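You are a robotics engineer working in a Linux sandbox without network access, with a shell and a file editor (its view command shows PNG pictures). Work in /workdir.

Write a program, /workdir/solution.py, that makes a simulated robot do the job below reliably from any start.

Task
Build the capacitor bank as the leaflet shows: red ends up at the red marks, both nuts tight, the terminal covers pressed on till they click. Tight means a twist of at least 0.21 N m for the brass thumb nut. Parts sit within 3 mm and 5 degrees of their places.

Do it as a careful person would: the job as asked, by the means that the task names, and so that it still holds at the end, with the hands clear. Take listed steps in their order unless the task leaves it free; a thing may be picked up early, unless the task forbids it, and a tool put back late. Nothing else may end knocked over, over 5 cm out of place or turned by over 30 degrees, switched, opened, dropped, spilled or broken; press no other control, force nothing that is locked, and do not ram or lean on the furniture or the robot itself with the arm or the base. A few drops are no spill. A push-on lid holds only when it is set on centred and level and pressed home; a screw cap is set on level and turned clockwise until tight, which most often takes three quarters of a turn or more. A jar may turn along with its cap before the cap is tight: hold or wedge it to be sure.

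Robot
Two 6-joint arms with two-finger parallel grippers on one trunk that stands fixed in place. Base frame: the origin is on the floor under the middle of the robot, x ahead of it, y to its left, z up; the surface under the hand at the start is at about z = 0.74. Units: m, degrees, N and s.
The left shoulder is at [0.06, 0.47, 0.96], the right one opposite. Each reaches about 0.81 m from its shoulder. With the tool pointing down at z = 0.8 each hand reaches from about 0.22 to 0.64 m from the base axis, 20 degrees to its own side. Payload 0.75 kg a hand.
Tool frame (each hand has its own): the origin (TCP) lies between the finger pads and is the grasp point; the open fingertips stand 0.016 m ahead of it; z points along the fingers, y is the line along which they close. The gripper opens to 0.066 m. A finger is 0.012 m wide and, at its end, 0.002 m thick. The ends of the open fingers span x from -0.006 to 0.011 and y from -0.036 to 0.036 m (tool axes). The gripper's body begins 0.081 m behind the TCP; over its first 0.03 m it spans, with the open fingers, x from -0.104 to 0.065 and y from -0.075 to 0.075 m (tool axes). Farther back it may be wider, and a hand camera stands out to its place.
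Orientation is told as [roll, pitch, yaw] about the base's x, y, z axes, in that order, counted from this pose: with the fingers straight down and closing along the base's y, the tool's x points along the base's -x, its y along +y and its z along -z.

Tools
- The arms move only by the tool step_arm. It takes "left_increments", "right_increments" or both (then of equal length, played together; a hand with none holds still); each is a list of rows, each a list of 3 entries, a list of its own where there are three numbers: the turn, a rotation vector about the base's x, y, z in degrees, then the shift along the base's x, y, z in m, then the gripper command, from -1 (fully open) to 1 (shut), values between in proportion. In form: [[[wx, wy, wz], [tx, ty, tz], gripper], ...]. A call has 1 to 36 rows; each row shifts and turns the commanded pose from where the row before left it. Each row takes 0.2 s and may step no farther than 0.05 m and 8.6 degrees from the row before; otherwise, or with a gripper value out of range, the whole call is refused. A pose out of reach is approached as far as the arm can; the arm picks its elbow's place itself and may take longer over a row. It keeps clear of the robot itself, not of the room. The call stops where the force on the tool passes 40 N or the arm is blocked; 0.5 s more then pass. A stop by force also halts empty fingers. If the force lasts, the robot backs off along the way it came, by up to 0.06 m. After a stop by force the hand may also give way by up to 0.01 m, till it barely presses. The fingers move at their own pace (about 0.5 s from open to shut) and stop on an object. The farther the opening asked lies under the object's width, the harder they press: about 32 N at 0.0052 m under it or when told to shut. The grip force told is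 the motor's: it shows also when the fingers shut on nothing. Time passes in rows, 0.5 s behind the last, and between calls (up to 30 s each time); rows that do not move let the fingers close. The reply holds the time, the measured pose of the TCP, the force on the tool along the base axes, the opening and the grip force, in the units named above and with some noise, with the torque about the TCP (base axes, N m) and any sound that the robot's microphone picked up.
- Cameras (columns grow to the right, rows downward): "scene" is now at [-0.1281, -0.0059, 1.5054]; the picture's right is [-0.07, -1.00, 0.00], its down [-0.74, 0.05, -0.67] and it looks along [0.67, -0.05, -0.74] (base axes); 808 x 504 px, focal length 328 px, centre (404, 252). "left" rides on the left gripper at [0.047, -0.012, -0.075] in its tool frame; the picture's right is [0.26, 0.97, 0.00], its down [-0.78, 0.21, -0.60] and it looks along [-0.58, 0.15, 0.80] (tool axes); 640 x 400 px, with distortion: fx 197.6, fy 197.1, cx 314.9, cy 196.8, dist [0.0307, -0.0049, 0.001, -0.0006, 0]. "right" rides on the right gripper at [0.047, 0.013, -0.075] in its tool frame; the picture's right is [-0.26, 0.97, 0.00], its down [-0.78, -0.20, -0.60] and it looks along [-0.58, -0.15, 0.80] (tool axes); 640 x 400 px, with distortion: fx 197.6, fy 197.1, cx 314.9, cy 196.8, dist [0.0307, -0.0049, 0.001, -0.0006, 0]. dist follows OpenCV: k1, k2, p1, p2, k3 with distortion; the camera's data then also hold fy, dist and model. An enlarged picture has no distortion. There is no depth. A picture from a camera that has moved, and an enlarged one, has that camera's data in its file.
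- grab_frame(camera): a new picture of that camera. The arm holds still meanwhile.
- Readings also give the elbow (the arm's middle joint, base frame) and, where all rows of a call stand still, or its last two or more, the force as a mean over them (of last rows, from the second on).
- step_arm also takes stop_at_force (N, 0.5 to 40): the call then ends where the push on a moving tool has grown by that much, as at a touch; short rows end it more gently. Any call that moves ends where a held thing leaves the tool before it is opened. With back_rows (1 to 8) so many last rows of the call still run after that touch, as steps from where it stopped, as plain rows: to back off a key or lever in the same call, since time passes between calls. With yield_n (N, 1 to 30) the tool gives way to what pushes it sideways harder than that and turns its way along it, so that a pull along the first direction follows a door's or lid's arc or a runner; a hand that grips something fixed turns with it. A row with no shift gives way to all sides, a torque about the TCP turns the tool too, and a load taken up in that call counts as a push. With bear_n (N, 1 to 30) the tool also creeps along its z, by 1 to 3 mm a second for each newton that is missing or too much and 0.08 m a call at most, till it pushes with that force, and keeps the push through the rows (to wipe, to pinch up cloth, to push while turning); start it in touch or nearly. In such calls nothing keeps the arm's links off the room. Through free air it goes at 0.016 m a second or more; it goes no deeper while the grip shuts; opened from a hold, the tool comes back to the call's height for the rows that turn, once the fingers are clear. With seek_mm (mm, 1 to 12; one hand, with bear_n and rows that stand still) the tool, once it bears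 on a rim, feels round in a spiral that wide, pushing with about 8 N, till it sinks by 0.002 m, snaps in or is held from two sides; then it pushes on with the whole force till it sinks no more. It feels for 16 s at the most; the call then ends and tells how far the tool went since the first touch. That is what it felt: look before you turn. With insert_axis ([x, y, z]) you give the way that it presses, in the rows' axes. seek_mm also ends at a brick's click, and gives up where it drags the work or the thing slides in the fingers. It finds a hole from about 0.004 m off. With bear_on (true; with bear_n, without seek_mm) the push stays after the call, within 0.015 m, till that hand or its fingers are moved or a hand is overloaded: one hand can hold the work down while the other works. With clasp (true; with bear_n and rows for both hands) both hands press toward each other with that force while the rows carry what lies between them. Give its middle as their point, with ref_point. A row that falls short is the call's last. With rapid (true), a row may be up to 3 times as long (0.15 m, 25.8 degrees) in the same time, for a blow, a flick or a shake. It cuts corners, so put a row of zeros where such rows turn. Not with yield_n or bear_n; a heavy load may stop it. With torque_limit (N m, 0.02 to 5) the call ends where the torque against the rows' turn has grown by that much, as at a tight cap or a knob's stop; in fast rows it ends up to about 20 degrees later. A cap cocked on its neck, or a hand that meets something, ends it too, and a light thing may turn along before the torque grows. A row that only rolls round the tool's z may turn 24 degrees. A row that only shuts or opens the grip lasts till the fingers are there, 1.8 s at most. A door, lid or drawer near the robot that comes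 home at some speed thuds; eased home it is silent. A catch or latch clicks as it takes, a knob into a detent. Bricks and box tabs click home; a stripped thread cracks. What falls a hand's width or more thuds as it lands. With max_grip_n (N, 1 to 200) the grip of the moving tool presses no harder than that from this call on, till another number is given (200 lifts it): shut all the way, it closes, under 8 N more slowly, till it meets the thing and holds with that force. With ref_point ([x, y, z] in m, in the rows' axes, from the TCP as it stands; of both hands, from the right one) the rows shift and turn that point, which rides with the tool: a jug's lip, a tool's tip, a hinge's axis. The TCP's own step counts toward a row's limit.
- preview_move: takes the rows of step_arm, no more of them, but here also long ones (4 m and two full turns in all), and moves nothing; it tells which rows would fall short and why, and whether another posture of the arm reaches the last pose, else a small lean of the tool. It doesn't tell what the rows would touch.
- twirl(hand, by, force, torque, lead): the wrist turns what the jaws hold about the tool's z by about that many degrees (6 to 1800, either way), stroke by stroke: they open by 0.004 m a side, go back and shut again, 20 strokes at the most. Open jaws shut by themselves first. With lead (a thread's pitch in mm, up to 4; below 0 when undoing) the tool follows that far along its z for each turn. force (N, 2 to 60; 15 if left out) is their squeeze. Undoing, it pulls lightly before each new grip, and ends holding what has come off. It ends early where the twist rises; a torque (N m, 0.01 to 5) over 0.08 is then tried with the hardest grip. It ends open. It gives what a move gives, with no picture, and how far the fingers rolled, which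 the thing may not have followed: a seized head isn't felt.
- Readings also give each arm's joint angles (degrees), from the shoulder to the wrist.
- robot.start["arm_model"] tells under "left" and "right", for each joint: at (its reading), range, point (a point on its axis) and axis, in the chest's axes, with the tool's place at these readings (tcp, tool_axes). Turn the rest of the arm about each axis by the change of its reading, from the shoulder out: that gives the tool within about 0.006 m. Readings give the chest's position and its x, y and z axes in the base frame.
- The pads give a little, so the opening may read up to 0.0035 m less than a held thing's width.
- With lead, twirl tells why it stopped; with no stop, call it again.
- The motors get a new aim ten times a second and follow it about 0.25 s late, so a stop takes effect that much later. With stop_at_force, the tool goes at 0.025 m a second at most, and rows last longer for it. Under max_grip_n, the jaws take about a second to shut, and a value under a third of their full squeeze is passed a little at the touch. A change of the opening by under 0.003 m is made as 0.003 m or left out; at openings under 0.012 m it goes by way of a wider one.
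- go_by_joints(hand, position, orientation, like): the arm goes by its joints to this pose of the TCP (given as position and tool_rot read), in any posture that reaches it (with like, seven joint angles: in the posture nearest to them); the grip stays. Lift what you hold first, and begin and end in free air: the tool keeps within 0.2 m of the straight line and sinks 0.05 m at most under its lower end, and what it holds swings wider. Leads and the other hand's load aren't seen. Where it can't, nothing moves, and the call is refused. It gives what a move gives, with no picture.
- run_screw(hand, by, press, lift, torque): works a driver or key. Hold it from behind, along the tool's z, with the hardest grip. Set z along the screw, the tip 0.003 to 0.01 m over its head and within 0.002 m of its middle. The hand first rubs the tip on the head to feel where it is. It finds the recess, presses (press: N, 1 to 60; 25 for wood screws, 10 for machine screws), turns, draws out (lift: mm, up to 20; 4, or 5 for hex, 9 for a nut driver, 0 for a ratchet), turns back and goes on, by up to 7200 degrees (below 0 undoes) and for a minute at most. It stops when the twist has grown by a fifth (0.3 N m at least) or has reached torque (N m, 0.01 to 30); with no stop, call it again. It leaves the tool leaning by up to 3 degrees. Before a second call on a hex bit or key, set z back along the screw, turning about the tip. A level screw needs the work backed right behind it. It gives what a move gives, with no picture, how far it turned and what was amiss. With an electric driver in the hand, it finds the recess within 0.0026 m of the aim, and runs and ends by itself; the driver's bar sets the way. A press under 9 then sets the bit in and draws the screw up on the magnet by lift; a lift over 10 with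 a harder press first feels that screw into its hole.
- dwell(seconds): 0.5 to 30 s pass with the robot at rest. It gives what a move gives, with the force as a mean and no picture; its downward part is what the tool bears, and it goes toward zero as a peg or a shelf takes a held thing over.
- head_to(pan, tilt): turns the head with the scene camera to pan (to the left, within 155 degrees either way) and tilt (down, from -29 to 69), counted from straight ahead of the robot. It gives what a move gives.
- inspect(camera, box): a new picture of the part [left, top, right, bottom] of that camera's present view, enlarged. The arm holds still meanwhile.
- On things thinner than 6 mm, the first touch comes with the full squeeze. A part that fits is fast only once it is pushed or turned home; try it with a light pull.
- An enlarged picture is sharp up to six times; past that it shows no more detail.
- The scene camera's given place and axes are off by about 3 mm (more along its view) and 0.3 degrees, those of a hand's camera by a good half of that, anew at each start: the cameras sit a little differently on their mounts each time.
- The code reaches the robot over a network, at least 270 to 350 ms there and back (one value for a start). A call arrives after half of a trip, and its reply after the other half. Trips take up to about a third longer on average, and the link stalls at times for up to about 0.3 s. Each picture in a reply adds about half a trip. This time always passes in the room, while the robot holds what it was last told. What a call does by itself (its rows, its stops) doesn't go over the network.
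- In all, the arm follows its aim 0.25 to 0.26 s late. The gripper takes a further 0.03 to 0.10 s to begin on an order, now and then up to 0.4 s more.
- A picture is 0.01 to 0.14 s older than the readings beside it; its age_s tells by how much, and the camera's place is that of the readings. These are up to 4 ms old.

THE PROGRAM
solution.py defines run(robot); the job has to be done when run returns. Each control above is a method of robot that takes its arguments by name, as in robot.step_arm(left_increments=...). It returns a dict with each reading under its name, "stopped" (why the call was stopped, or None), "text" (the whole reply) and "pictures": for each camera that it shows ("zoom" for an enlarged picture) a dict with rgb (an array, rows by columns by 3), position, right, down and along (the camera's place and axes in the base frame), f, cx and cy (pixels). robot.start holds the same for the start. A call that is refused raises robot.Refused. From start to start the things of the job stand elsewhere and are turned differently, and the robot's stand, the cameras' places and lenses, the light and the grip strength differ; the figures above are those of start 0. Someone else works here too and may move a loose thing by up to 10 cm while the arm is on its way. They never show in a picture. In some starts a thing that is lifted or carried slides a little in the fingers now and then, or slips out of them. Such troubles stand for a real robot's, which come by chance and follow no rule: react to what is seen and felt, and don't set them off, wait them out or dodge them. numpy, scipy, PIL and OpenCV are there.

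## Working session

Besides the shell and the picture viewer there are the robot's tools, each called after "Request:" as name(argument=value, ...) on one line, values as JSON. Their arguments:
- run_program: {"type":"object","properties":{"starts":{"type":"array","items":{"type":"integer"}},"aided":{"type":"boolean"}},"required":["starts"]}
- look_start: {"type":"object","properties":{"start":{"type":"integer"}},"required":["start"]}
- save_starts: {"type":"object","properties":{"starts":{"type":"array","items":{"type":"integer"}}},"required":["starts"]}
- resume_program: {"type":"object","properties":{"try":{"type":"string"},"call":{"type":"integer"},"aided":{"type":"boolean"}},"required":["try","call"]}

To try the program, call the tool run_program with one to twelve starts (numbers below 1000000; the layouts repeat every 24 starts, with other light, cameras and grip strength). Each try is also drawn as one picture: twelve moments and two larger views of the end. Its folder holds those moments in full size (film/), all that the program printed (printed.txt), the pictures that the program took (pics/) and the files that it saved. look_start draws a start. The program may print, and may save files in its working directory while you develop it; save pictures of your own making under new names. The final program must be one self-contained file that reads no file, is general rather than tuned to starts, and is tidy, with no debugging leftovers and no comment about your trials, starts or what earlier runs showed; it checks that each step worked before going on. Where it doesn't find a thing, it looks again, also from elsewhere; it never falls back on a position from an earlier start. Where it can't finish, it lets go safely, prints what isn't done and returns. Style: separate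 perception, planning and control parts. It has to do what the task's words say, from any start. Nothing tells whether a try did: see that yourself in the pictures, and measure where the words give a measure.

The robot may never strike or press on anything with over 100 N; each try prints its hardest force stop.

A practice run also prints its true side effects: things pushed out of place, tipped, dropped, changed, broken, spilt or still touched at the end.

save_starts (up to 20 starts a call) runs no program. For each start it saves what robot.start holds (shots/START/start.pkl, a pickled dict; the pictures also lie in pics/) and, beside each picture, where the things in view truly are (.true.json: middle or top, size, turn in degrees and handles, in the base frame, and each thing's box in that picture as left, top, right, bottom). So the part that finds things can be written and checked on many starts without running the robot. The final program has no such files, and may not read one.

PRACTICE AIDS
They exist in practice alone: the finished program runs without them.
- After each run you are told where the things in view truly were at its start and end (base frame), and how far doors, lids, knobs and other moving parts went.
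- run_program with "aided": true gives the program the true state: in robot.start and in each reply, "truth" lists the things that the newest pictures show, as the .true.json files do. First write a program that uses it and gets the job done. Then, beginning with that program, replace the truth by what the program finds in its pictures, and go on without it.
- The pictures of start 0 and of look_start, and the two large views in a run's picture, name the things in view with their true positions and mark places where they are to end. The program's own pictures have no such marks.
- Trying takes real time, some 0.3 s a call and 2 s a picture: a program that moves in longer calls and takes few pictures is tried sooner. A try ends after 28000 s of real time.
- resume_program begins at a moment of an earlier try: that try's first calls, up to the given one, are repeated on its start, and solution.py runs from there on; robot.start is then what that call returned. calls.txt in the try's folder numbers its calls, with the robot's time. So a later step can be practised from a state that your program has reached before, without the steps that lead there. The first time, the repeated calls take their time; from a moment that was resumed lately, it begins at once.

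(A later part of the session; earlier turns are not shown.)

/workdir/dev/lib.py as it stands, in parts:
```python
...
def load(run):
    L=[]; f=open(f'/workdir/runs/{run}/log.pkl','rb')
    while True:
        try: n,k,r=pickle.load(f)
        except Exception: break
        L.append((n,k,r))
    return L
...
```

```bash
cd /workdir/dev; cat src/40_arm.py src/45_room.py src/60_control.py src/70_job.py
```

```text
# ======================================================================================
# Planning: the arm's kinematics and how it truly stands
# ======================================================================================

def about(axis, a):
    c, s = np.cos(a), np.sin(a)
    i, j = (axis + 1) % 3, (axis + 2) % 3
    R = np.eye(3)
    R[i, i], R[i, j], R[j, i], R[j, j] = c, -s, s, c
    return R


class Chain:
    """The six joints of an arm: waist, shoulder, elbow, forearm roll, wrist pitch, wrist roll."""

    UPPER, BENT, FORE, HAND = np.hypot(0.0596, 0.3), np.arctan2(0.0596, 0.3), 0.3, 0.1998
    TOOL = about(1, np.pi / 2)
    LOW = np.array([-150, -95, 2, -168, 3, -168]) * DEG
    HIGH = np.array([150, 70, 170, 168, 124, 168]) * DEG

    def __init__(self, shoulder):
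        self.shoulder = np.array(shoulder, float)

    def unfold(self, q):
        """The tool's pose, the elbow, the wrist and the joints' axes."""
        waist = about(2, q[0])
        elbow = self.shoulder + self.UPPER * (waist @ about(1, q[1] + self.BENT))[:, 2]
        forearm = waist @ about(1, q[1] + q[2] - np.pi / 2)
        wrist = elbow + self.FORE * forearm[:, 0]
        pitched = forearm @ about(0, q[3]) @ about(1, q[4])
        T = pose(wrist + self.HAND * pitched[:, 0], pitched @ about(0, q[5]) @ self.TOOL)
        return T, elbow, wrist, np.array([Z, waist[:, 1], waist[:, 1], forearm[:, 0], pitched[:, 1], pitched[:, 0]])

    def pose(self, q):
        return self.unfold(q)[0]

    def rates(self, q):
        """The tool's twist for a unit turn of each joint, as columns."""
        T, elbow, wrist, axes = self.unfold(q)
        pivots = np.array([self.shoulder, self.shoulder, elbow, wrist, wrist, wrist])
        return np.vstack([np.cross(axes, T[:3, 3] - pivots).T, axes.T])

    def joints(self, T):
        """The joint angles for a pose; out of reach, those of the arm stretched toward it."""
        way = T[:3, 3] - self.HAND * T[:3, 2] - self.shoulder
        bend = np.arccos(np.clip((way @ way - self.UPPER ** 2 - self.FORE ** 2) / (2 * self.UPPER * self.FORE), -1, 1))
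        tilt = np.arctan2(size(way[:2]), way[2]) \
            - np.arctan2(self.FORE * np.sin(bend), self.UPPER + self.FORE * np.cos(bend))
        waist = np.arctan2(way[1], way[0])
        M = (about(2, waist) @ about(1, tilt + bend - np.pi / 2)).T @ T[:3, :3] @ self.TOOL.T
        return np.array([waist, tilt - self.BENT, bend + self.BENT, np.arctan2(M[1, 0], -M[2, 0]),
                         np.arccos(np.clip(M[0, 0], -1, 1)), np.arctan2(M[0, 1], M[0, 2])])

    def ease(self, q):
        """How far the joints are from their ends, from a straight elbow and from a straight wrist."""
        return min((q - self.LOW).min(), (self.HIGH - q).min(), q[2] - self.BENT - 12 * DEG, q[4] - 14 * DEG)


class Calibration:
    """What the pictures have taught about an arm: the errors of its joints, its camera's mount and its stand."""

    SPREAD = np.r_[np.array([1.0, 0.6, 0.7, 2.5, 1.8, 2.2]) * DEG, [1.7 * MM] * 3, [0.2 * DEG] * 3,
                   np.array([9, 7, 5]) * MM, [0.4 * DEG] * 3]
    DRIFT = np.r_[[0] * 3, [0.06 * DEG] * 3, [0] * 6, [0.4 * MM] * 3, [0] * 3]   # in 0.1 m of travel

    def __init__(self, chain, mount):
        self.chain, self.given_mount = chain, mount
        self.errors, self.doubt = np.zeros(18), np.diag(self.SPREAD ** 2)

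    @property
    def stand(self):
        return shifted(turned(np.eye(4), turn(self.errors[15:]), self.chain.shoulder), self.errors[12:15])

    @property
    def mount(self):
        return pose(self.errors[6:9], turn(self.errors[9:12])) @ self.given_mount

    def pose(self, q):
        """Where the tool truly is at these joint readings."""
        return self.stand @ self.chain.pose(q + self.errors[:6])

    def joints(self, T):
        return self.chain.joints(inverse(self.stand) @ T) - self.errors[:6]

    def rates(self, q):
        T, stand = self.pose(q), np.eye(6)
        stand[:3, 3:] = np.cross(np.eye(3), T[:3, 3] - self.chain.shoulder).T
        return np.hstack([self.chain.rates(q + self.errors[:6]), np.kron(np.eye(2), T[:3, :3]), stand])

    def slack(self, q):
        rates = self.rates(q)
        return np.linalg.cholesky(rates @ self.doubt @ rates.T + covariance(slack(0.4, 0.15)))

    def travel(self, distance):
        self.doubt += np.diag(self.DRIFT ** 2) * min(distance / 0.1, 1.5)

    def learn(self, q, camera, doubt):
        """Takes in a sighting: the camera's true pose at these readings, and the covariance of the tool's twist."""
        before = self.errors.copy()
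        for _ in range(3):
            rates = self.rates(q)
            gain = self.doubt @ rates.T @ np.linalg.inv(rates @ self.doubt @ rates.T + doubt)
            miss = twist_between(self.pose(q), camera @ inverse(self.mount))
            self.errors = before + gain @ (miss + rates @ (self.errors - before))
        self.doubt = self.doubt - gain @ rates @ self.doubt
# ======================================================================================
# Planning: keeping clear of things
# ======================================================================================

def hand_bodies(T, opening):
    return [Body(HAND, T)] + [Body(FINGERS[side], T @ pose(Y * side * opening / 2)) for side in FINGERS]


def arm_bodies(calibration, q, opening):
    """The hand, its fingers, the forearm and the upper arm."""
    _, elbow, wrist, _ = calibration.chain.unfold(q + calibration.errors[:6])
    ends = carry(calibration.stand, [wrist, elbow, calibration.chain.shoulder])
    return hand_bodies(calibration.pose(q), opening) + [Body(LIMB, pose(a, swing(Z, b - a))) for a, b in zip(ends, ends[1:])]


class Room:
    """The things that a moving arm has to keep clear of."""

    FAR = 0.05

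    def __init__(self, bodies, walls):
        self.cloud = np.vstack([np.zeros((0, 3))] + [carry(body.T, body.shape.probes) for body in bodies])
        self.walls = walls

    def clearance(self, movers, floor=TABLE):
        least = self.FAR
        for mover in movers:
            low, high = mover.shape.bounds
            local = carry(inverse(mover.T), self.cloud)
            local = local[((local > low - least) & (local < high + least)).all(1)]
            probes = carry(mover.T, mover.shape.probes)
            least = min(least, probes[:, 2].min() - floor, mover.shape.distance(local).min(initial=least),
                        *(wall.shape.distance(carry(inverse(wall.T), probes)).min() for wall in self.walls))
        return least


def plan_route(calibration, room, movers, start, goal):
    """Postures from start to goal that keep the bodies movers(q) clear. The lowest way that does, or None."""
    ends = [calibration.pose(q) for q in (start, goal)]
    tight = [room.clearance(movers(q), TABLE + 0.015) for q in (start, goal)]

    def raised(T, lift):
        for pull in (0, 0.3, 0.6, 1.0):
            back = unit((calibration.chain.shoulder - T[:3, 3]) * (1, 1, 0))
            q = calibration.joints(shifted(T, lift * (Z + pull * back)))
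            if calibration.chain.ease(q) > -6 * DEG:
                break
        return q

    def margin(way):
        least = 1.0
        for a, b in zip(way, way[1:]):
            for share in np.linspace(0, 1, int(np.abs(b - a).max() / 0.05) + 2)[1:]:
                q = a + share * (b - a)
                gone = [size(twist_between(calibration.pose(q), T) * np.repeat([1, 0.1], 3)) for T in ends]
                needed = min(0.022, *(gap - 0.004 + 0.25 * distance for gap, distance in zip(tight, gone)))
                least = min(least, room.clearance(movers(q), TABLE + 0.015) - needed)
                if least < best[0]:
                    return least
        return least

    best = -0.012, None
    for lifts in sorted(itertools.product((0, 0.03, 0.06, 0.1, 0.15, 0.21), repeat=2), key=sum):
        way = [start] + [raised(T, lift) for T, lift in zip(ends, lifts) if lift] + [goal]
        spare = margin(way)
        if spare > best[0]:
            best = spare, way[1:]
        if spare >= 0:
            break
    return best[1]
# ======================================================================================
# Control: moving the arms and taking pictures
# ======================================================================================

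class Trouble(Exception):
    """A step didn't work out."""


def camera_pose(picture):
    axes = np.array([picture["right"], picture["down"], picture["along"]]).T
    return pose(picture["position"], Rotation.from_matrix(axes).as_matrix())


def read_pose(reply, side):
    tilt = Rotation.from_euler("xyz", reply[side + "_tool_rot"], degrees=True).as_matrix()
    return pose(reply[side + "_position"], tilt @ np.diag([-1.0, 1, -1]))


def grip_command(opening):
    return float(np.clip((0.0325 - opening) / 0.0335, -1, 1))


class Arm:
    """One arm. Friction keeps its shoulder about a degree behind the command, so commands lead by that play."""

    SHOULDER = np.eye(6)[1]

    def __init__(self, rig, side):
        start = rig.robot.start
        self.rig, self.side = rig, side
        self.chain = Chain(np.array(start["chest position"]) + (0.06, 0.47 if side == "left" else -0.47, 0))
        self.calibration = Calibration(self.chain, inverse(read_pose(start, side)) @ camera_pose(start["pictures"][side]))
        self.q = self.chain.joints(read_pose(start, side))
        self.command, self.grip = self.q.copy(), -1.0
        self.load, self.hold = None, None   # the body in the hand and its pose in the tool's frame
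        self.take(start)

    @property
    def T(self):
        return self.calibration.pose(self.q)

    def take(self, reply):
        self.opening, self.force = reply[self.side + "_grip_width"], np.array(reply[self.side + "_force"])
        self.torque = np.array(reply[self.side + "_ft_torque"])
        self.stands_at(read_pose(reply, self.side))

    def stands_at(self, read):
        self.calibration.travel(size(twist_between(self.chain.pose(self.q), read) * np.repeat([1, 0.2], 3)))
        self.q = self.chain.joints(read)
        if self.load:
            self.load.T = self.T @ self.hold

    def bodies(self, q=None, opening=None):
        """The arm's own bodies and what it holds, at a posture."""
        q = self.q if q is None else q
        load = [Body(self.load.shape, self.calibration.pose(q) @ self.hold)] if self.load else []
        return load + arm_bodies(self.calibration, q, self.opening if opening is None else opening)

    def play(self, q):
        return np.interp(size((self.chain.unfold(q)[2] - self.chain.shoulder)[:2]), (0.2, 0.5), (0.6, 1.1)) * DEG

    def rows(self, commands, pace):
        """The rows that play joint commands one after the other, at most pace metres a row, with a soft end."""
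        path = []
        for start, goal in zip([self.command] + commands, commands):
            twists = np.array([self.chain.rates(q) @ (goal - start) for q in np.linspace(start, goal, 9)])
            count = int(max(np.linalg.norm(twists[:, :3], axis=1).max() / pace, np.abs(goal - start).max() / 0.2,
                            np.linalg.norm(twists[:, 3:], axis=1).max() / min(pace * 5, 0.135))) + 1
            path += list(np.linspace(start, goal, count + 1)[1:])
        path = [self.command] + path
        if np.abs(path[-1] - path[-2]).max() > 1.5 * DEG:
            path[-1:] = [path[-2] + share * (path[-1] - path[-2]) for share in (0.6, 0.9, 1)]
        poses = [self.chain.pose(q) for q in path]
        steps = [twist_between(a, b) for a, b in zip(poses, poses[1:])]
        return [[(step[3:] / DEG).tolist(), step[:3].tolist(), self.grip] for step in steps]

    def send(self, commands, pace=0.03, rest=0, **options):
        rows = self.rows(commands, pace) + [[[0, 0, 0], [0, 0, 0], self.grip]] * rest
        self.command = commands[-1].copy()
        for first in range(0, len(rows), 36):
            reply = self.rig.call("step_arm", **{self.side + "_increments": rows[first:first + 36]}, **options)
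            if reply["stopped"]:
                self.command = self.q.copy()
                break
        return reply

    def follow(self, postures, pace=0.03, rest=0, free=True, **options):
        """Moves through postures. In free air, what is left of the error is added to the next move."""
        commands, start, last = [], self.q, self.q
        lead = np.clip((self.command - self.q)[1], -self.play(self.q), self.play(self.q))
        for q in postures:
            if abs(q[1] - last[1]) > 0.12 * DEG:
                wanted = np.sign(q[1] - last[1]) * self.play(q)
                if abs(wanted - lead) > 0.5 * DEG:
                    commands.append(last + wanted * self.SHOULDER)
                lead = wanted
            commands.append(q + lead * self.SHOULDER)
            last = q
        reply = self.send(commands, pace, rest, **options)
        if free and not reply["stopped"]:
            moving = (self.q - start)[1] * np.sign(lead) > 0.12 * DEG or np.abs(self.q - start).max() > 10 * DEG
            lead = lead if moving else np.clip((self.command - self.q)[1], -self.play(self.q), self.play(self.q))
            self.command = self.q + lead * self.SHOULDER
        return reply

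    def line(self, goal, start=None):
        """Postures along the straight way to a pose."""
        start = self.T if start is None else start
        way = twist_between(start, goal)
        count = int(max(size(way[:3]) / 0.02, size(way[3:]) / 0.2)) + 1
        return [self.calibration.joints(nudged(start, way * k / count)) for k in range(1, count + 1)]

    def glide(self, goal, pace=0.01, **options):
        return self.follow(self.line(goal), pace, **options)

    def set_opening(self, opening, rest=0, **options):
        self.grip = grip_command(opening)
        return self.send([self.command], rest=rest, **options)


class Rig:
    """The robot: its two arms and its cameras."""

    def __init__(self, robot):
        self.robot = robot
        self.arms = {side: Arm(self, side) for side in ("left", "right")}
        self.left, self.right = self.arms.values()
        self.wide = dict(robot.start["pictures"])   # the last whole picture of each camera
        self.white = {}
        self.scene_error = np.eye(4)

    def call(self, name, **arguments):
        reply = getattr(self.robot, name)(**arguments)
        if "left_position" in reply:
            for arm in self.arms.values():
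                arm.take(reply)
        return reply

    def as_view(self, camera, picture):
        arm, white = self.arms.get(camera), self.white.get(camera, (1, 1, 1))
        if arm is None:
            view = View(picture, self.scene_error @ camera_pose(picture), np.eye(4), white)
        else:
            view = View(picture, arm.T, arm.calibration.mount, white)
        for other in self.arms.values():
            own = arm_bodies(other.calibration, other.q, other.opening)
            view.screens += own[1:3] if other is arm else own
        return view

    def picture(self, camera, box=None):
        if box is None:
            picture = self.wide[camera] = self.call("grab_frame", camera=camera)["pictures"][camera]
        else:
            picture = self.call("inspect", camera=camera, box=[int(edge) for edge in box])["pictures"]["zoom"]
        if camera in self.arms:
            self.arms[camera].stands_at(camera_pose(picture) @ inverse(self.arms[camera].calibration.given_mount))
        return picture

    def view(self, camera):
        picture = self.picture(camera)
        if camera not in self.white:
            self.white[camera] = white_of(self.as_view(camera, picture))
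        return self.as_view(camera, picture)

    def extent(self, camera, points):
        """The corners of the box round some points in a camera's picture, and that picture's size."""
        frame = np.array(self.wide[camera]["rgb"].shape[1::-1])
        pixels = self.as_view(camera, self.wide[camera]).project(points)
        pixels = pixels[pixels[:, 0] > -1e4].clip(0, frame)
        return (pixels.min(0), pixels.max(0), frame) if len(pixels) else (0 * frame, frame, frame)

    def close_up(self, camera, bodies, margin=0.008):
        """An enlarged view of some bodies."""
        points = np.vstack([carry(body.T, body.shape.probes[::5]) for body in bodies])
        low, high, frame = self.extent(camera, np.vstack([points + margin * way for way in (X, -X, Y, -Y)]))
        span = (frame * np.clip(((high - low) / frame).max(), 1 / 6, 0.95)).astype(int)
        corner = ((low + high - span) / 2).clip(0, frame - span).astype(int)
        return self.as_view(camera, self.picture(camera, [*corner, *(corner + span)]))

    def panorama(self, area):
        """The scene camera's view of an area of the table, enlarged four times."""
        self.view("scene")
        corners = [(x, y, z) for x, y in itertools.product(*area.T) for z in (TABLE, TABLE + 0.08)]
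        low, high, frame = self.extent("scene", np.array(corners))
        span, tiles = frame // 4, {}
        for corner in itertools.product(*(range(int(a), int(b), c) for a, b, c in zip(low, high, span))):
            corner = np.minimum(corner, frame - span)
            tiles[(*corner, *(corner + span))] = self.picture("scene", [*corner, *(corner + span)])
        return self.as_view("scene", stitch(self.wide["scene"], tiles))
# ======================================================================================
# Control: the bench as the robot knows it
# ======================================================================================

def tool_pose(p, forward, closing):
    forward = unit(forward)
    closing = unit(closing - np.dot(closing, forward) * forward)
    return pose(p, np.array([np.cross(closing, forward), closing, forward]).T)


class Bench:
    """The robot and what it has seen of the table."""

    def __init__(self, robot):
        self.rig = Rig(robot)
        self.holder, self.loose, self.seated = None, [], []
        self.walls = [Body(DECK, np.eye(4))]

    @property
    def bodies(self):
        return [self.holder] + self.seated + self.loose if self.holder else []

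    def room(self, arm, without=()):
        other = self.rig.left if arm is self.rig.right else self.rig.right
        return Room([b for b in self.bodies if b not in without] + other.bodies(), self.walls)

    def travel(self, arm, goal, opening=None, without=()):
        """Takes an arm to a pose through free air."""
        widest = max(arm.opening, opening or 0)
        route = plan_route(arm.calibration, self.room(arm, without), lambda q: arm.bodies(q, widest)[:-1], arm.q,
                           arm.calibration.joints(goal))
        if route is None:
            raise Trouble(f"no free way for the {arm.side} arm")
        if opening is not None:
            arm.grip = grip_command(opening)
        reply = arm.follow(route, pace=0.03 if arm.load else 0.04, rest=1)
        note("travel", arm.side, len(route), tw(twist_between(goal, arm.T)), "q", arm.q / DEG)  #DEV
        if reply["stopped"]:
            raise Trouble(f"the {arm.side} arm was stopped: {reply['stopped']}")

    def park(self, arm):
        aside = np.sign(arm.chain.shoulder[1])
        self.travel(arm, tool_pose((0.24, 0.55 * aside - 0.05, 1.08), -Z, Y))

    def survey(self):
        """Finds all the parts, and with them the scene camera's true pose."""
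        view = self.rig.panorama(BENCH)
        given, finder = view.T, Finder(view)
        self.holder, = finder.find("holder", 1, [])
        self.holder.T[2, 3] = rest_poses("holder")[0][2, 3]
        level = lying_slack(self.holder, 8, 2, 0.05, 0.01)
        self.holder.T = turned(self.holder.T, swing(self.holder.axis, Z), self.holder.p)
        refine([view], [self.holder], {view: slack(4, 0.35), self.holder: level})
        self.walls.append(Body(LEAFLET, pose(self.holder.p)))
        for kind in list(COUNTS)[1:]:
            self.loose += finder.find(kind, COUNTS[kind], self.bodies + self.walls)
        free = {body: lying_slack(body, 5, 3, 0.4, 0.2) for body in self.loose}
        heights = {body: min((T[2, 3] - body.p[2] for T in rest_poses(body.kind)), key=abs) for body in self.loose}
        priors = {body: shifted(body.T, Z * height) for body, height in heights.items()}
        (trace,), _ = refine([view], self.bodies, {view: slack(4, 0.35), self.holder: level, **free}, self.walls,
                             priors={view: given, **priors})
        self.rig.scene_error = view.T @ inverse(given)
        overlay(trace, "survey")  #DEV

    def take_bearings(self, arm):
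        """Learns from a look at the holder where the hand truly is. Tells whether that worked."""
        view, landmarks = self.rig.view(arm.side), [self.holder] + self.seated
        others = self.loose + [a.load for a in self.rig.arms.values() if a.load]
        before = view.T
        search(view, landmarks, view, arm.calibration.slack(arm.q), others)
        (trace,), spreads = refine([view], landmarks, {view: 3 * arm.calibration.slack(arm.q)}, others)
        share, in_sight = trace.support()
        note("bearings", arm.side, f"{share:.2f} {in_sight:.0f}", tw(twist_between(before, view.T)), "sd", tw(np.sqrt(np.diag(spreads[view]))))  #DEV
        overlay(trace, "bearings")  #DEV
        if share < 0.6 or in_sight < 25:
            return False
        arm.calibration.learn(arm.q, view.camera, 2 * spreads[view] + covariance(slack(0.1, 0.03)))
        arm.stands_at(arm.chain.pose(arm.q))
        return True

    def calibrate(self, arm):
        """Looks at the holder from several sides, with the hand rolled, to learn the arm's errors."""
        aside = np.sign(arm.chain.shoulder[1])
        for x, y, roll, lean in [(-60, 200, 0, 25), (-20, 190, -80, 20), (-100, 130, 60, 25), (-20, 150, 130, 25),
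                                 (-130, 220, -140, 5), (-40, 240, 20, 0)]:
            p = self.holder.p + np.array([x, aside * y - (70 if aside < 0 else -30) * aside, 190]) * MM
            out = unit((p - arm.chain.shoulder) * (1, 1, 0))
            forward = turn(np.cross(out, Z) * lean * DEG) @ -Z
            goal = tool_pose(p, forward, turn(Z * aside * -roll * DEG) @ np.cross(Z, out))
            if arm.chain.ease(arm.calibration.joints(goal)) > 0:
                self.travel(arm, goal)
                self.take_bearings(arm)
        note("errors", arm.calibration.errors / arm.calibration.SPREAD, np.sqrt(np.diag(arm.calibration.doubt)) / arm.calibration.SPREAD)  #DEV
```

```bash
cd /workdir/dev; cat build.sh hook.py mock.py lib.py exp6.py; ls ../runs; ls ../shots
```

```text
#!/bin/bash
# build.sh EXPERIMENT.py : development build;  build.sh : final build
cd /workdir/dev
python3 - "$@" <<'P'
import sys,glob
s='\n\n'.join(open(f).read().rstrip()+'\n' for f in sorted(glob.glob('src/*.py')))
if len(sys.argv)>1:
    s+='\n\n'+open('hook.py').read()+'\n'+'\n'.join(open(f).read() for f in sys.argv[1:])
else:
    s=''.join(l for l in s.splitlines(True) if '#DEV' not in l)
compile(s,'solution.py','exec')
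open('/workdir/solution.py','w').write(s)
P
# ---------------- development harness (never in the final program) ----------------
import pickle, time, traceback, sys, base64, zlib
np.set_printoptions(precision=2,suppress=True,linewidth=200)
class Logged:
    def __init__(s,robot):
        s.robot=robot; s.start=robot.start; s.Refused=robot.Refused; s.n=0; s.f=open('log.pkl','wb'); s.t0=time.time(); s.t=0
        pickle.dump(('start',{},robot.start),s.f)
    def __getattr__(s,name):
        if name.startswith('__'): raise AttributeError(name)
        def call(**k):
            s.n+=1
            r=getattr(s.robot,name)(**k); s.t=r.get('t',s.t)
            rr=dict(r)
            if rr.get('pictures'): rr['pictures']={c:{**p,'rgb':cv2.imencode('.jpg',p['rgb'],[1,97,cv2.IMWRITE_JPEG_SAMPLING_FACTOR,cv2.IMWRITE_JPEG_SAMPLING_FACTOR_444])[1]} for c,p in rr['pictures'].items()}
            pickle.dump((name,k,rr),s.f); s.f.flush()
            extra=[l for l in r.get('text','').split('\n') if not l.startswith(('left_','right_','chest','head pan','t:','taken','left joints','right joints')) and l.strip()] if name not in('grab_frame','inspect') else []
            if extra or r.get('stopped'): note('  !',name,r.get('stopped'),extra)
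            return r
        return call
ROBOT=None; NOTES=open('notes.txt','w')
def note(*a):
    print(f'[{ROBOT.n if ROBOT else 0}]',*a,file=NOTES,flush=True)
def tw(t): return np.round(np.r_[t[:3]*1e3,t[3:]/DEG],1)
def overlay(tr,name,crop=False):
    v=tr.view; im=(255*np.clip(v.rgb,0,1)[:,:,::-1]**0.8).astype(np.uint8).copy()
    if len(tr.rows):
        off,sure=tr.match(2.5)
        for p,n,a,s in zip(tr.pixels,tr.normal,off,sure):
            c=(0,255,0) if s>0.2 and abs(a)<1.2 else (255,0,255); t=n[::-1]*(1,-1)*1.5
            cv2.line(im,tuple(np.round((p-t)*8).astype(int).tolist()),tuple(np.round((p+t)*8).astype(int).tolist()),c,1,cv2.LINE_AA,3)
    cv2.imwrite(f'o{ROBOT.n:04d}_{name}.jpg',im)
import pickle, sys, os, runpy, numpy as np
from scipy.spatial.transform import Rotation as Rot
class Mock:
    class Refused(Exception): pass
    def __init__(s,st):
        s.start=pickle.load(open(f'/workdir/shots/{st}/start.pkl','rb')); s.r={k:v for k,v in s.start.items() if k!='pictures'}; s.r['stopped']=None
    def step_arm(s,**k):
        for h in('left','right'):
            rows=k.get(h+'_increments')
            if rows is None: continue
            assert 1<=len(rows)<=36
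            for w,t,g in rows:
                assert np.linalg.norm(w)<=8.6 and np.linalg.norm(t)<=0.05 and -1<=g<=1,(w,t,g)
                s.r[h+'_position']=list(np.array(s.r[h+'_position'])+t)
                s.r[h+'_tool_rot']=list((Rot.from_rotvec(w,degrees=True)*Rot.from_euler('xyz',s.r[h+'_tool_rot'],degrees=True)).as_euler('xyz',degrees=True))
                s.r[h+'_grip_width']=0.033-0.033*g
        return dict(s.r,text='')
    def dwell(s,**k): return dict(s.r,text='')
    twirl=head_to=dwell
    def T(s,r,h):
        T=np.eye(4); T[:3,3]=r[h+'_position']; T[:3,:3]=Rot.from_euler('xyz',r[h+'_tool_rot'],degrees=True).as_matrix()@np.diag([-1.,1,-1]); return T
    def pic(s,c):
        p=dict(s.start['pictures'][c])
        if c=='scene': return dict(WIDE)
        M=s.T(s.r,c)@np.linalg.inv(s.T(s.start,c)); p['position']=M[:3,:3]@p['position']+M[:3,3]
        for k in('right','down','along'): p[k]=M[:3,:3]@p[k]
        return p
    def grab_frame(s,camera): return dict(pictures={camera:s.pic(camera)},text='',stopped=None)
    def inspect(s,camera,box):
        p=s.pic(camera); h,w=p['rgb'].shape[:2]; l,t,r,b=box; assert 0<=l<r<=w and 0<=t<b<=h,box
        k=w/(r-l); src,o,z=(MOS,ORG,4) if camera=='scene' else (p['rgb'],(0,0),1)
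        rgb=cv2.warpAffine(src,np.array([[k/z,0,(o[0]-l)*k],[0,k/z,(o[1]-t)*k]]),(w,h))
        p.update(rgb=rgb,f=p['f']*k,cx=(p['cx']-l)*k,cy=(p['cy']-t)*k); p.pop('dist',0); p.pop('fy',0)
        return dict(pictures={'zoom':p},text='',stopped=None)
import cv2
ST=int(sys.argv[1]) if len(sys.argv)>1 else 1
G={}; exec(open('/workdir/dev/lib.py').read(),G); L=G['load'](f'009_start{ST}'); WIDE=[G['pic'](r) for n,k,r in L if n=='grab_frame'][0]
tiles={tuple(k['box']):G['pic'](r) for n,k,r in L[:14] if n=='inspect'}; MOS=G['stitch'](WIDE,tiles)['rgb'].clip(0,255).astype(np.uint8); ORG=np.array(list(tiles))[:,:2].min(0)
os.makedirs('/tmp/mock',exist_ok=True); os.chdir('/tmp/mock')
runpy.run_path('/workdir/solution.py')['run'](Mock(ST))
# loads the current sources plus offline tools
import glob,pickle,json,sys,time
sys.path.insert(0,'/workdir/dev')
for _f in sorted(glob.glob('/workdir/dev/src/*.py')): exec(compile(open(_f).read(),_f,'exec'))
exec(open('/workdir/dev/tools.py').read())
def load(run):
    L=[]; f=open(f'/workdir/runs/{run}/log.pkl','rb')
    while True:
        try: n,k,r=pickle.load(f)
        except Exception: break
        L.append((n,k,r))
    return L
def pic(r,c=None):
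    p=r['pictures']; p=dict(p[c] if c else next(iter(p.values())))
    if p['rgb'].ndim<3: p['rgb']=cv2.imdecode(p['rgb'],1)
    return p
def tw(t): return np.round(np.r_[t[:3]*1e3,t[3:]/DEG],1)
def run(robot):
    global ROBOT; ROBOT=robot=Logged(robot)
    try: job(robot)
    except Exception: note(traceback.format_exc())
def job(robot):
    B=Bench(robot); rig=B.rig
    for arm in rig.arms.values(): B.park(arm)
    rig.call('head_to',pan=0,tilt=52)
    B.survey()
    for b in B.bodies: note(b.kind,b.p*1e3,b.axis)
    B.calibrate(rig.left); B.park(rig.left); B.calibrate(rig.right)
    arm=rig.right
    T=tool_pose(B.holder.p+(0,0,0.04),-Z,X*-1); 
    B.travel(arm,T,opening=0.03); B.take_bearings(arm)
    for dz in (0.01,0.016,0.019): arm.glide(shifted(T,-Z*dz)); note('desc',tw(twist_between(shifted(T,-Z*dz),arm.T)))
    B.take_bearings(arm)
    step=arm.calibration.joints(shifted(arm.T,-Z*0.002))-arm.q
    for i in range(16):
        arm.send([arm.command+step],rest=2); note('press',2*i+2,(arm.T[:3,3]-B.holder.p)*1e3,arm.force,(arm.command-arm.q)/DEG)
        if i in(5,15): B.take_bearings(arm); note((arm.T[:3,3]-B.holder.p)*1e3)
    T1=arm.T; arm.glide(shifted(T1,Z*0.02)); note('up',tw(twist_between(T1,arm.T)))
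    for f in (2,4,8):
        arm.glide(shifted(T1,-Z*0.02),pace=0.004,stop_at_force=f); note('touch',f,tw(twist_between(T1,arm.T)),arm.force)
        arm.glide(shifted(T1,Z*0.02)); note('up',tw(twist_between(T1,arm.T)))
002_start0
003_start0
004_start0
004_start1
005_start0
006_start0
006_start1
006_start2
008_start11
008_start4
008_start6
009_start1
009_start10
009_start11
009_start13
009_start2
009_start7
010_start1
010_start4
0
1
10
11
12
13
14
15
16
17
18
19
2
3
4
5
6
7
8
9
```

View /workdir/start0/pics/000_scene.png

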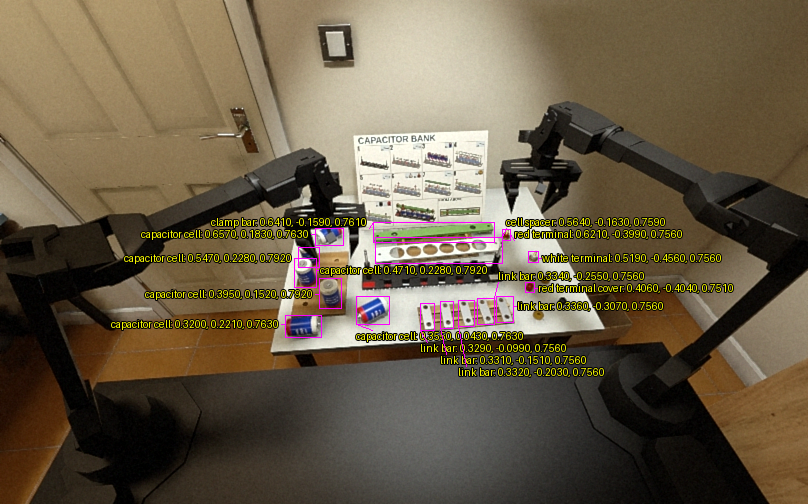

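```bash
cd /workdir; ls runs/010_start1 | head -50; cat dev/tools.py; ls shots/1 shots/1/pics; python3 -c "
import json,glob
d=json.load(open(glob.glob('/workdir/shots/1/pics/*scene*.true.json')[0]))
print(type(d)); 
t=d if isinstance(d,list) else d[list(d)[0]]
print(json.dumps(d)[:1500])
"; cat runs/010_start1/notes.txt | head -60
```

```text
calls.txt
film
film.png
log.pkl
notes.txt
o0010_survey.jpg
o0012_bearings.jpg
o0014_bearings.jpg
o0016_bearings.jpg
o0018_bearings.jpg
o0021_bearings.jpg
o0023_bearings.jpg
o0026_bearings.jpg
o0028_bearings.jpg
o0030_bearings.jpg
o0032_bearings.jpg
o0035_bearings.jpg
o0037_bearings.jpg
o0039_bearings.jpg
o0043_bearings.jpg
o0050_bearings.jpg
o0061_bearings.jpg
pics
printed.txt
solution.py
import pickle, json, sys, glob, time
sys.path.insert(0,'/workdir/dev')
from plot import grid, panel
np.set_printoptions(precision=2,suppress=True,linewidth=200)
def load_log(run): return pickle.load(open(f'/workdir/runs/{run}/log.pkl','rb'))
def cam_pose(p): return pose(p['position'],Rotation.from_matrix(np.array([p['right'],p['down'],p['along']]).T).as_matrix())
def read_pose(r,h): return pose(r[h+'_position'],Rotation.from_euler('xyz',r[h+'_tool_rot'],degrees=True).as_matrix()@np.diag([-1.,1,-1]))
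def draw(tr,k=1.0,label='',gamma=0.8,crop=False):
    v=tr.view; im=(255*np.clip(v.rgb,0,1)[:,:,::-1]**gamma).astype(np.uint8); o=np.zeros(2)
    if crop and len(tr.pixels):
        lo=tr.pixels.min(0)-15; hi=tr.pixels.max(0)+15; c=(lo+hi)/2; hw=max((hi-lo)[0],(hi-lo)[1]*1.6)/2; k=320/hw; o=c-[hw,hw/1.6]
    sz=(640,400) if crop else (int(im.shape[1]*k),int(im.shape[0]*k))
    im=cv2.warpAffine(im,np.array([[k,0,-o[0]*k],[0,k,-o[1]*k]]),sz,flags=cv2.INTER_CUBIC)
    off,sure=tr.match(2.5)
    for p,n,a,s in zip(tr.pixels,tr.normal,off,sure):
        c=(0,255,0) if s>0.2 and abs(a)<1.2 else (255,0,255); q=(p-o)*k; t=n[::-1]*(1,-1)*1.5
        cv2.line(im,tuple(np.round((q-t)*8).astype(int)),tuple(np.round((q+t)*8).astype(int)),c,1,cv2.LINE_AA,3)
    cv2.putText(im,label,(5,im.shape[0]-8),0,0.55,(0,255,255),1,cv2.LINE_AA)
    return im
def truth(start):
    T={}
    for c in ['scene','left','right']:
        for x in json.load(open(f'/workdir/shots/{start}/pics/000_{c}.true.json'))['things']: T[(x['name'],tuple(x['centre']))]=x
    return list(T.values())
shots/1:
pics
start.pkl

shots/1/pics:
000_left.json
000_left.png
000_left.true.json
000_right.json
000_right.png
000_right.true.json
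000_scene.json
000_scene.png
000_scene.true.json
<class 'dict'>
{"time_s": 0.0, "things": [{"name": "capacitor cell", "centre": [0.312, 0.274, 0.763], "size": [0.046, 0.046, 0.089], "yaw": 149.0, "tilt": 90, "foot_top_z": [0.74, 0.786], "box": [201, 312, 239, 352]}, {"name": "capacitor cell", "centre": [0.471, 0.228, 0.792], "size": [0.046, 0.046, 0.089], "yaw": 74.0, "tilt": 180, "foot_top_z": [0.747, 0.836], "box": [222, 247, 252, 280]}, {"name": "capacitor cell", "centre": [0.384, 0.044, 0.763], "size": [0.046, 0.046, 0.089], "yaw": 109.0, "tilt": 90, "foot_top_z": [0.74, 0.786], "box": [301, 270, 339, 294]}, {"name": "capacitor cell", "centre": [0.395, 0.152, 0.792], "size": [0.046, 0.046, 0.089], "yaw": 102.0, "tilt": 180, "foot_top_z": [0.747, 0.836], "box": [256, 265, 285, 298]}, {"name": "capacitor cell", "centre": [0.678, 0.145, 0.763], "size": [0.046, 0.046, 0.089], "yaw": -29.0, "tilt": 90, "foot_top_z": [0.74, 0.786]}, {"name": "capacitor cell", "centre": [0.547, 0.228, 0.792], "size": [0.046, 0.046, 0.089], "yaw": 130.0, "tilt": 180, "foot_top_z": [0.747, 0.836], "box": [223, 224, 252, 255]}, {"name": "link bar", "centre": [0.329, -0.117, 0.756], "size": [0.078, 0.024, 0.005], "yaw": 5.0, "tilt": 0, "foot_top_z": [0.754, 0.759], "box": [380, 273, 399, 301]}, {"name": "link bar", "centre": [0.333, -0.168, 0.756], "size": [0.078, 0.024, 0.005], "yaw": 2.0, "tilt": 0, "foot_top_z": [0.754, 0.759], "box": [400, 267, 419, 295]}, {"name": "link bar", "centre": [0.337, -0.22, 0.756], "size": [0.078, 0.024, 0.005], "yaw": 4.0, "tilt"
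[1] travel left 1 [ 1.1  0.2 10.4 -1.2 -0.5 -0.1] q [ 10.82 -33.06 114.18  -1.29  98.61  10.73]
[2] travel right 1 [ 1.6 -0.3  6.7  1.  -0.4  0.2] q [-36.6  -25.22 109.53   1.05  95.97 -36.69]
[10] holder [0.96] 1 [ 0.47 -0.13  0.76]
[10] bar [0.96] 1 [ 0.65 -0.13  0.76]
[10] spacer [0.97] 1 [ 0.57 -0.13  0.76]
[10] cell [0.89 0.88 0.87] 6 [0.39 0.04 0.76]
[10] cell [0.88 0.87 0.75] 6 [0.68 0.14 0.76]
[10] cell [0.87 0.75 0.75] 6 [0.32 0.27 0.76]
[10] cell [0.75 0.75 0.57] 6 [0.4  0.15 0.79]
[10] cell [0.75 0.57] 6 [0.47 0.23 0.79]
[10] cell [0.7] 6 [0.55 0.23 0.79]
[10] link [0.95 0.93 0.92] 23 [ 0.34 -0.22  0.76]
[10] link [0.93 0.92 0.92] 23 [ 0.34 -0.27  0.76]
[10] link [0.92 0.92 0.91] 23 [ 0.33 -0.12  0.76]
[10] link [0.92 0.91 0.53] 23 [ 0.34 -0.17  0.76]
[10] link [0.91 0.53 0.52] 23 [ 0.35 -0.32  0.76]
[10] red terminal [0.94] 1 [ 0.67 -0.42  0.74]
[10] white terminal [0.92] 1 [ 0.58 -0.43  0.74]
[10] nut [0.94 0.88] 2 [ 0.43 -0.43  0.74]
[10] nut [0.88] 2 [ 0.37 -0.46  0.74]
[10] red cover [1.] 1 [ 0.51 -0.39  0.74]
[10] black cover [1.] 1 [ 0.44 -0.49  0.74]
[10] holder [ 474.86 -130.04  754.02] [-0.  0.  1.]
[10] bar [ 646.62 -134.4   760.05] [-0.  0.  1.]
[10] spacer [ 568.32 -130.03  759.36] [-0.01 -0.    1.  ]
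[10] cell [387.68  44.24 762.92] [ 0.05  1.   -0.  ]
[10] cell [681.61 144.29 763.  ] [ 0.88 -0.48 -0.01]
[10] cell [315.18 273.57 763.02] [ 0.86 -0.51 -0.01]
[10] cell [398.28 151.85 792.13] [ 0.  0. -1.]
[10] cell [474.47 227.88 791.99] [ 0.  0. -1.]
[10] cell [550.49 228.06 791.9 ] [ 0.  0. -1.]
[10] link [ 340.13 -220.23  756.45] [-0. -0.  1.]
[10] link [ 344.08 -271.99  756.5 ] [-0. -0.  1.]
[10] link [ 332.18 -116.52  756.5 ] [-0. -0.  1.]
[10] link [ 336.18 -168.41  756.46] [-0. -0.  1.]
[10] link [ 348.03 -323.78  756.47] [ 0. -0.  1.]
[10] red terminal [ 669.38 -420.14  739.97] [0. 0. 1.]
[10] white terminal [ 578.92 -433.13  739.99] [ 0. -0.  1.]
[10] nut [ 430.24 -431.91  739.99] [ 0. -0.  1.]
[10] nut [ 369.07 -463.57  740.  ] [ 0. -0.  1.]
[10] red cover [ 509.08 -394.77  739.94] [-0. -0.  1.]
[10] black cover [ 442.58 -492.54  739.94] [-0.  0.  1.]
[11] travel left 1 [ -5.3   5.7 -15.9   1.6   1.7   0.3] q [-46.18  18.21  94.08   0.01  45.    -0.27]
[12] bearings left 0.95 93 [ 1.6 -4.  -0.1  1.8 -3.7 -3.1] sd [0.6 0.6 0.7 0.2 0.2 0.1]
[13] travel left 1 [ 0.7 -4.5 -1.3  2.9 -0.5  0.4] q [-44.04  28.48  73.31  -0.54  61.14 -82.4 ]
[14] bearings left 0.88 113 [-1.7 -2.6 -0.8 -0.   0.2 -0.1] sd [0.5 0.2 0.5 0.1 0.1 0.1]
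[15] travel left 1 [6.  1.2 4.1 1.9 3.1 0.3] q [-51.93  24.04  80.22  -5.71  55.29  58.39]
[16] bearings left 0.91 152 [-0.2  0.1 -0.1  0.1  0.  -0. ] sd [0.4 0.2 0.5 0.1 0.1 0.1]
[17] travel left 1 [-4.7  0.6 -6.   0.7  2.3 -0.9] q [-45.2   29.74  73.19  -5.77  55.29 134.04]
[18] bearings left 0.94 260 [-0.6  0.7 -2.9 -0.4 -0.   0.1] sd [0.3 0.3 0.5 0.1 0.1 0. ]
[20] travel left 1 [ 5.1 -1.1  9.3 -0.5  2.5 -0.3] q [ -48.11   17.88   85.88   -5.97   73.69 -138.32]
[21] bearings left 0.92 41 [-0.8 -0.5  0.9  0.2 -0.4  0. ] sd [1.3 0.9 1.7 0.2 0.4 0.3]
[22] travel left 1 [-4.7  0.6 -7.9  1.6  2.7  0.5] q [-40.11  31.58  67.07  -4.26  85.66  19.05]
[23] bearings left 0.88 132 [-0.1 -0.1  0.9 -0.   0.  -0. ] sd [0.4 0.3 1.  0.1 0.1 0. ]
[23] errors [-0.9   0.64 -0.12  1.39 -0.84  0.38  0.83  0.61 -0.49 -0.6   0.18  0.03 -0.08 -0.28 -0.06  0.3  -0.3  -0.38] [0.4  0.71 0.64 0.09 0.27 0.13 0.16 0.16 0.74 0.3  0.32 1.   0.14 0.26 0.71 0.72 0.64 0.93]
[24] travel left 1 [ 5.8 -1.2 16.7  0.8 -1.9 -0.4] q [ 10.05 -33.2  112.94  -3.08  99.62   8.65]
[25] travel right 1 [-1.2 -2.5 -6.  -0.6  0.6 -0.2] q [ 30.53   0.54 117.09  -0.51  38.18   0.43]
[26] bearings right 0.93 167 [ 2.5  2.1  4.   2.6 -0.4 -1.7] sd [0.5 0.2 0.3 0.1 0.2 0. ]
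[27] travel right 1 [-3.7  2.5 -6.3 -1.8  0.7  0.3] q [ 30.75  10.46 102.87  -4.    49.84  80.69]
[28] bearings right 0.88 122 [ 1.7 -0.1  0.5 -0.1 -0.1 -0.2] sd [0.5 0.8 0.4 0.2 0.2 0.1]
```

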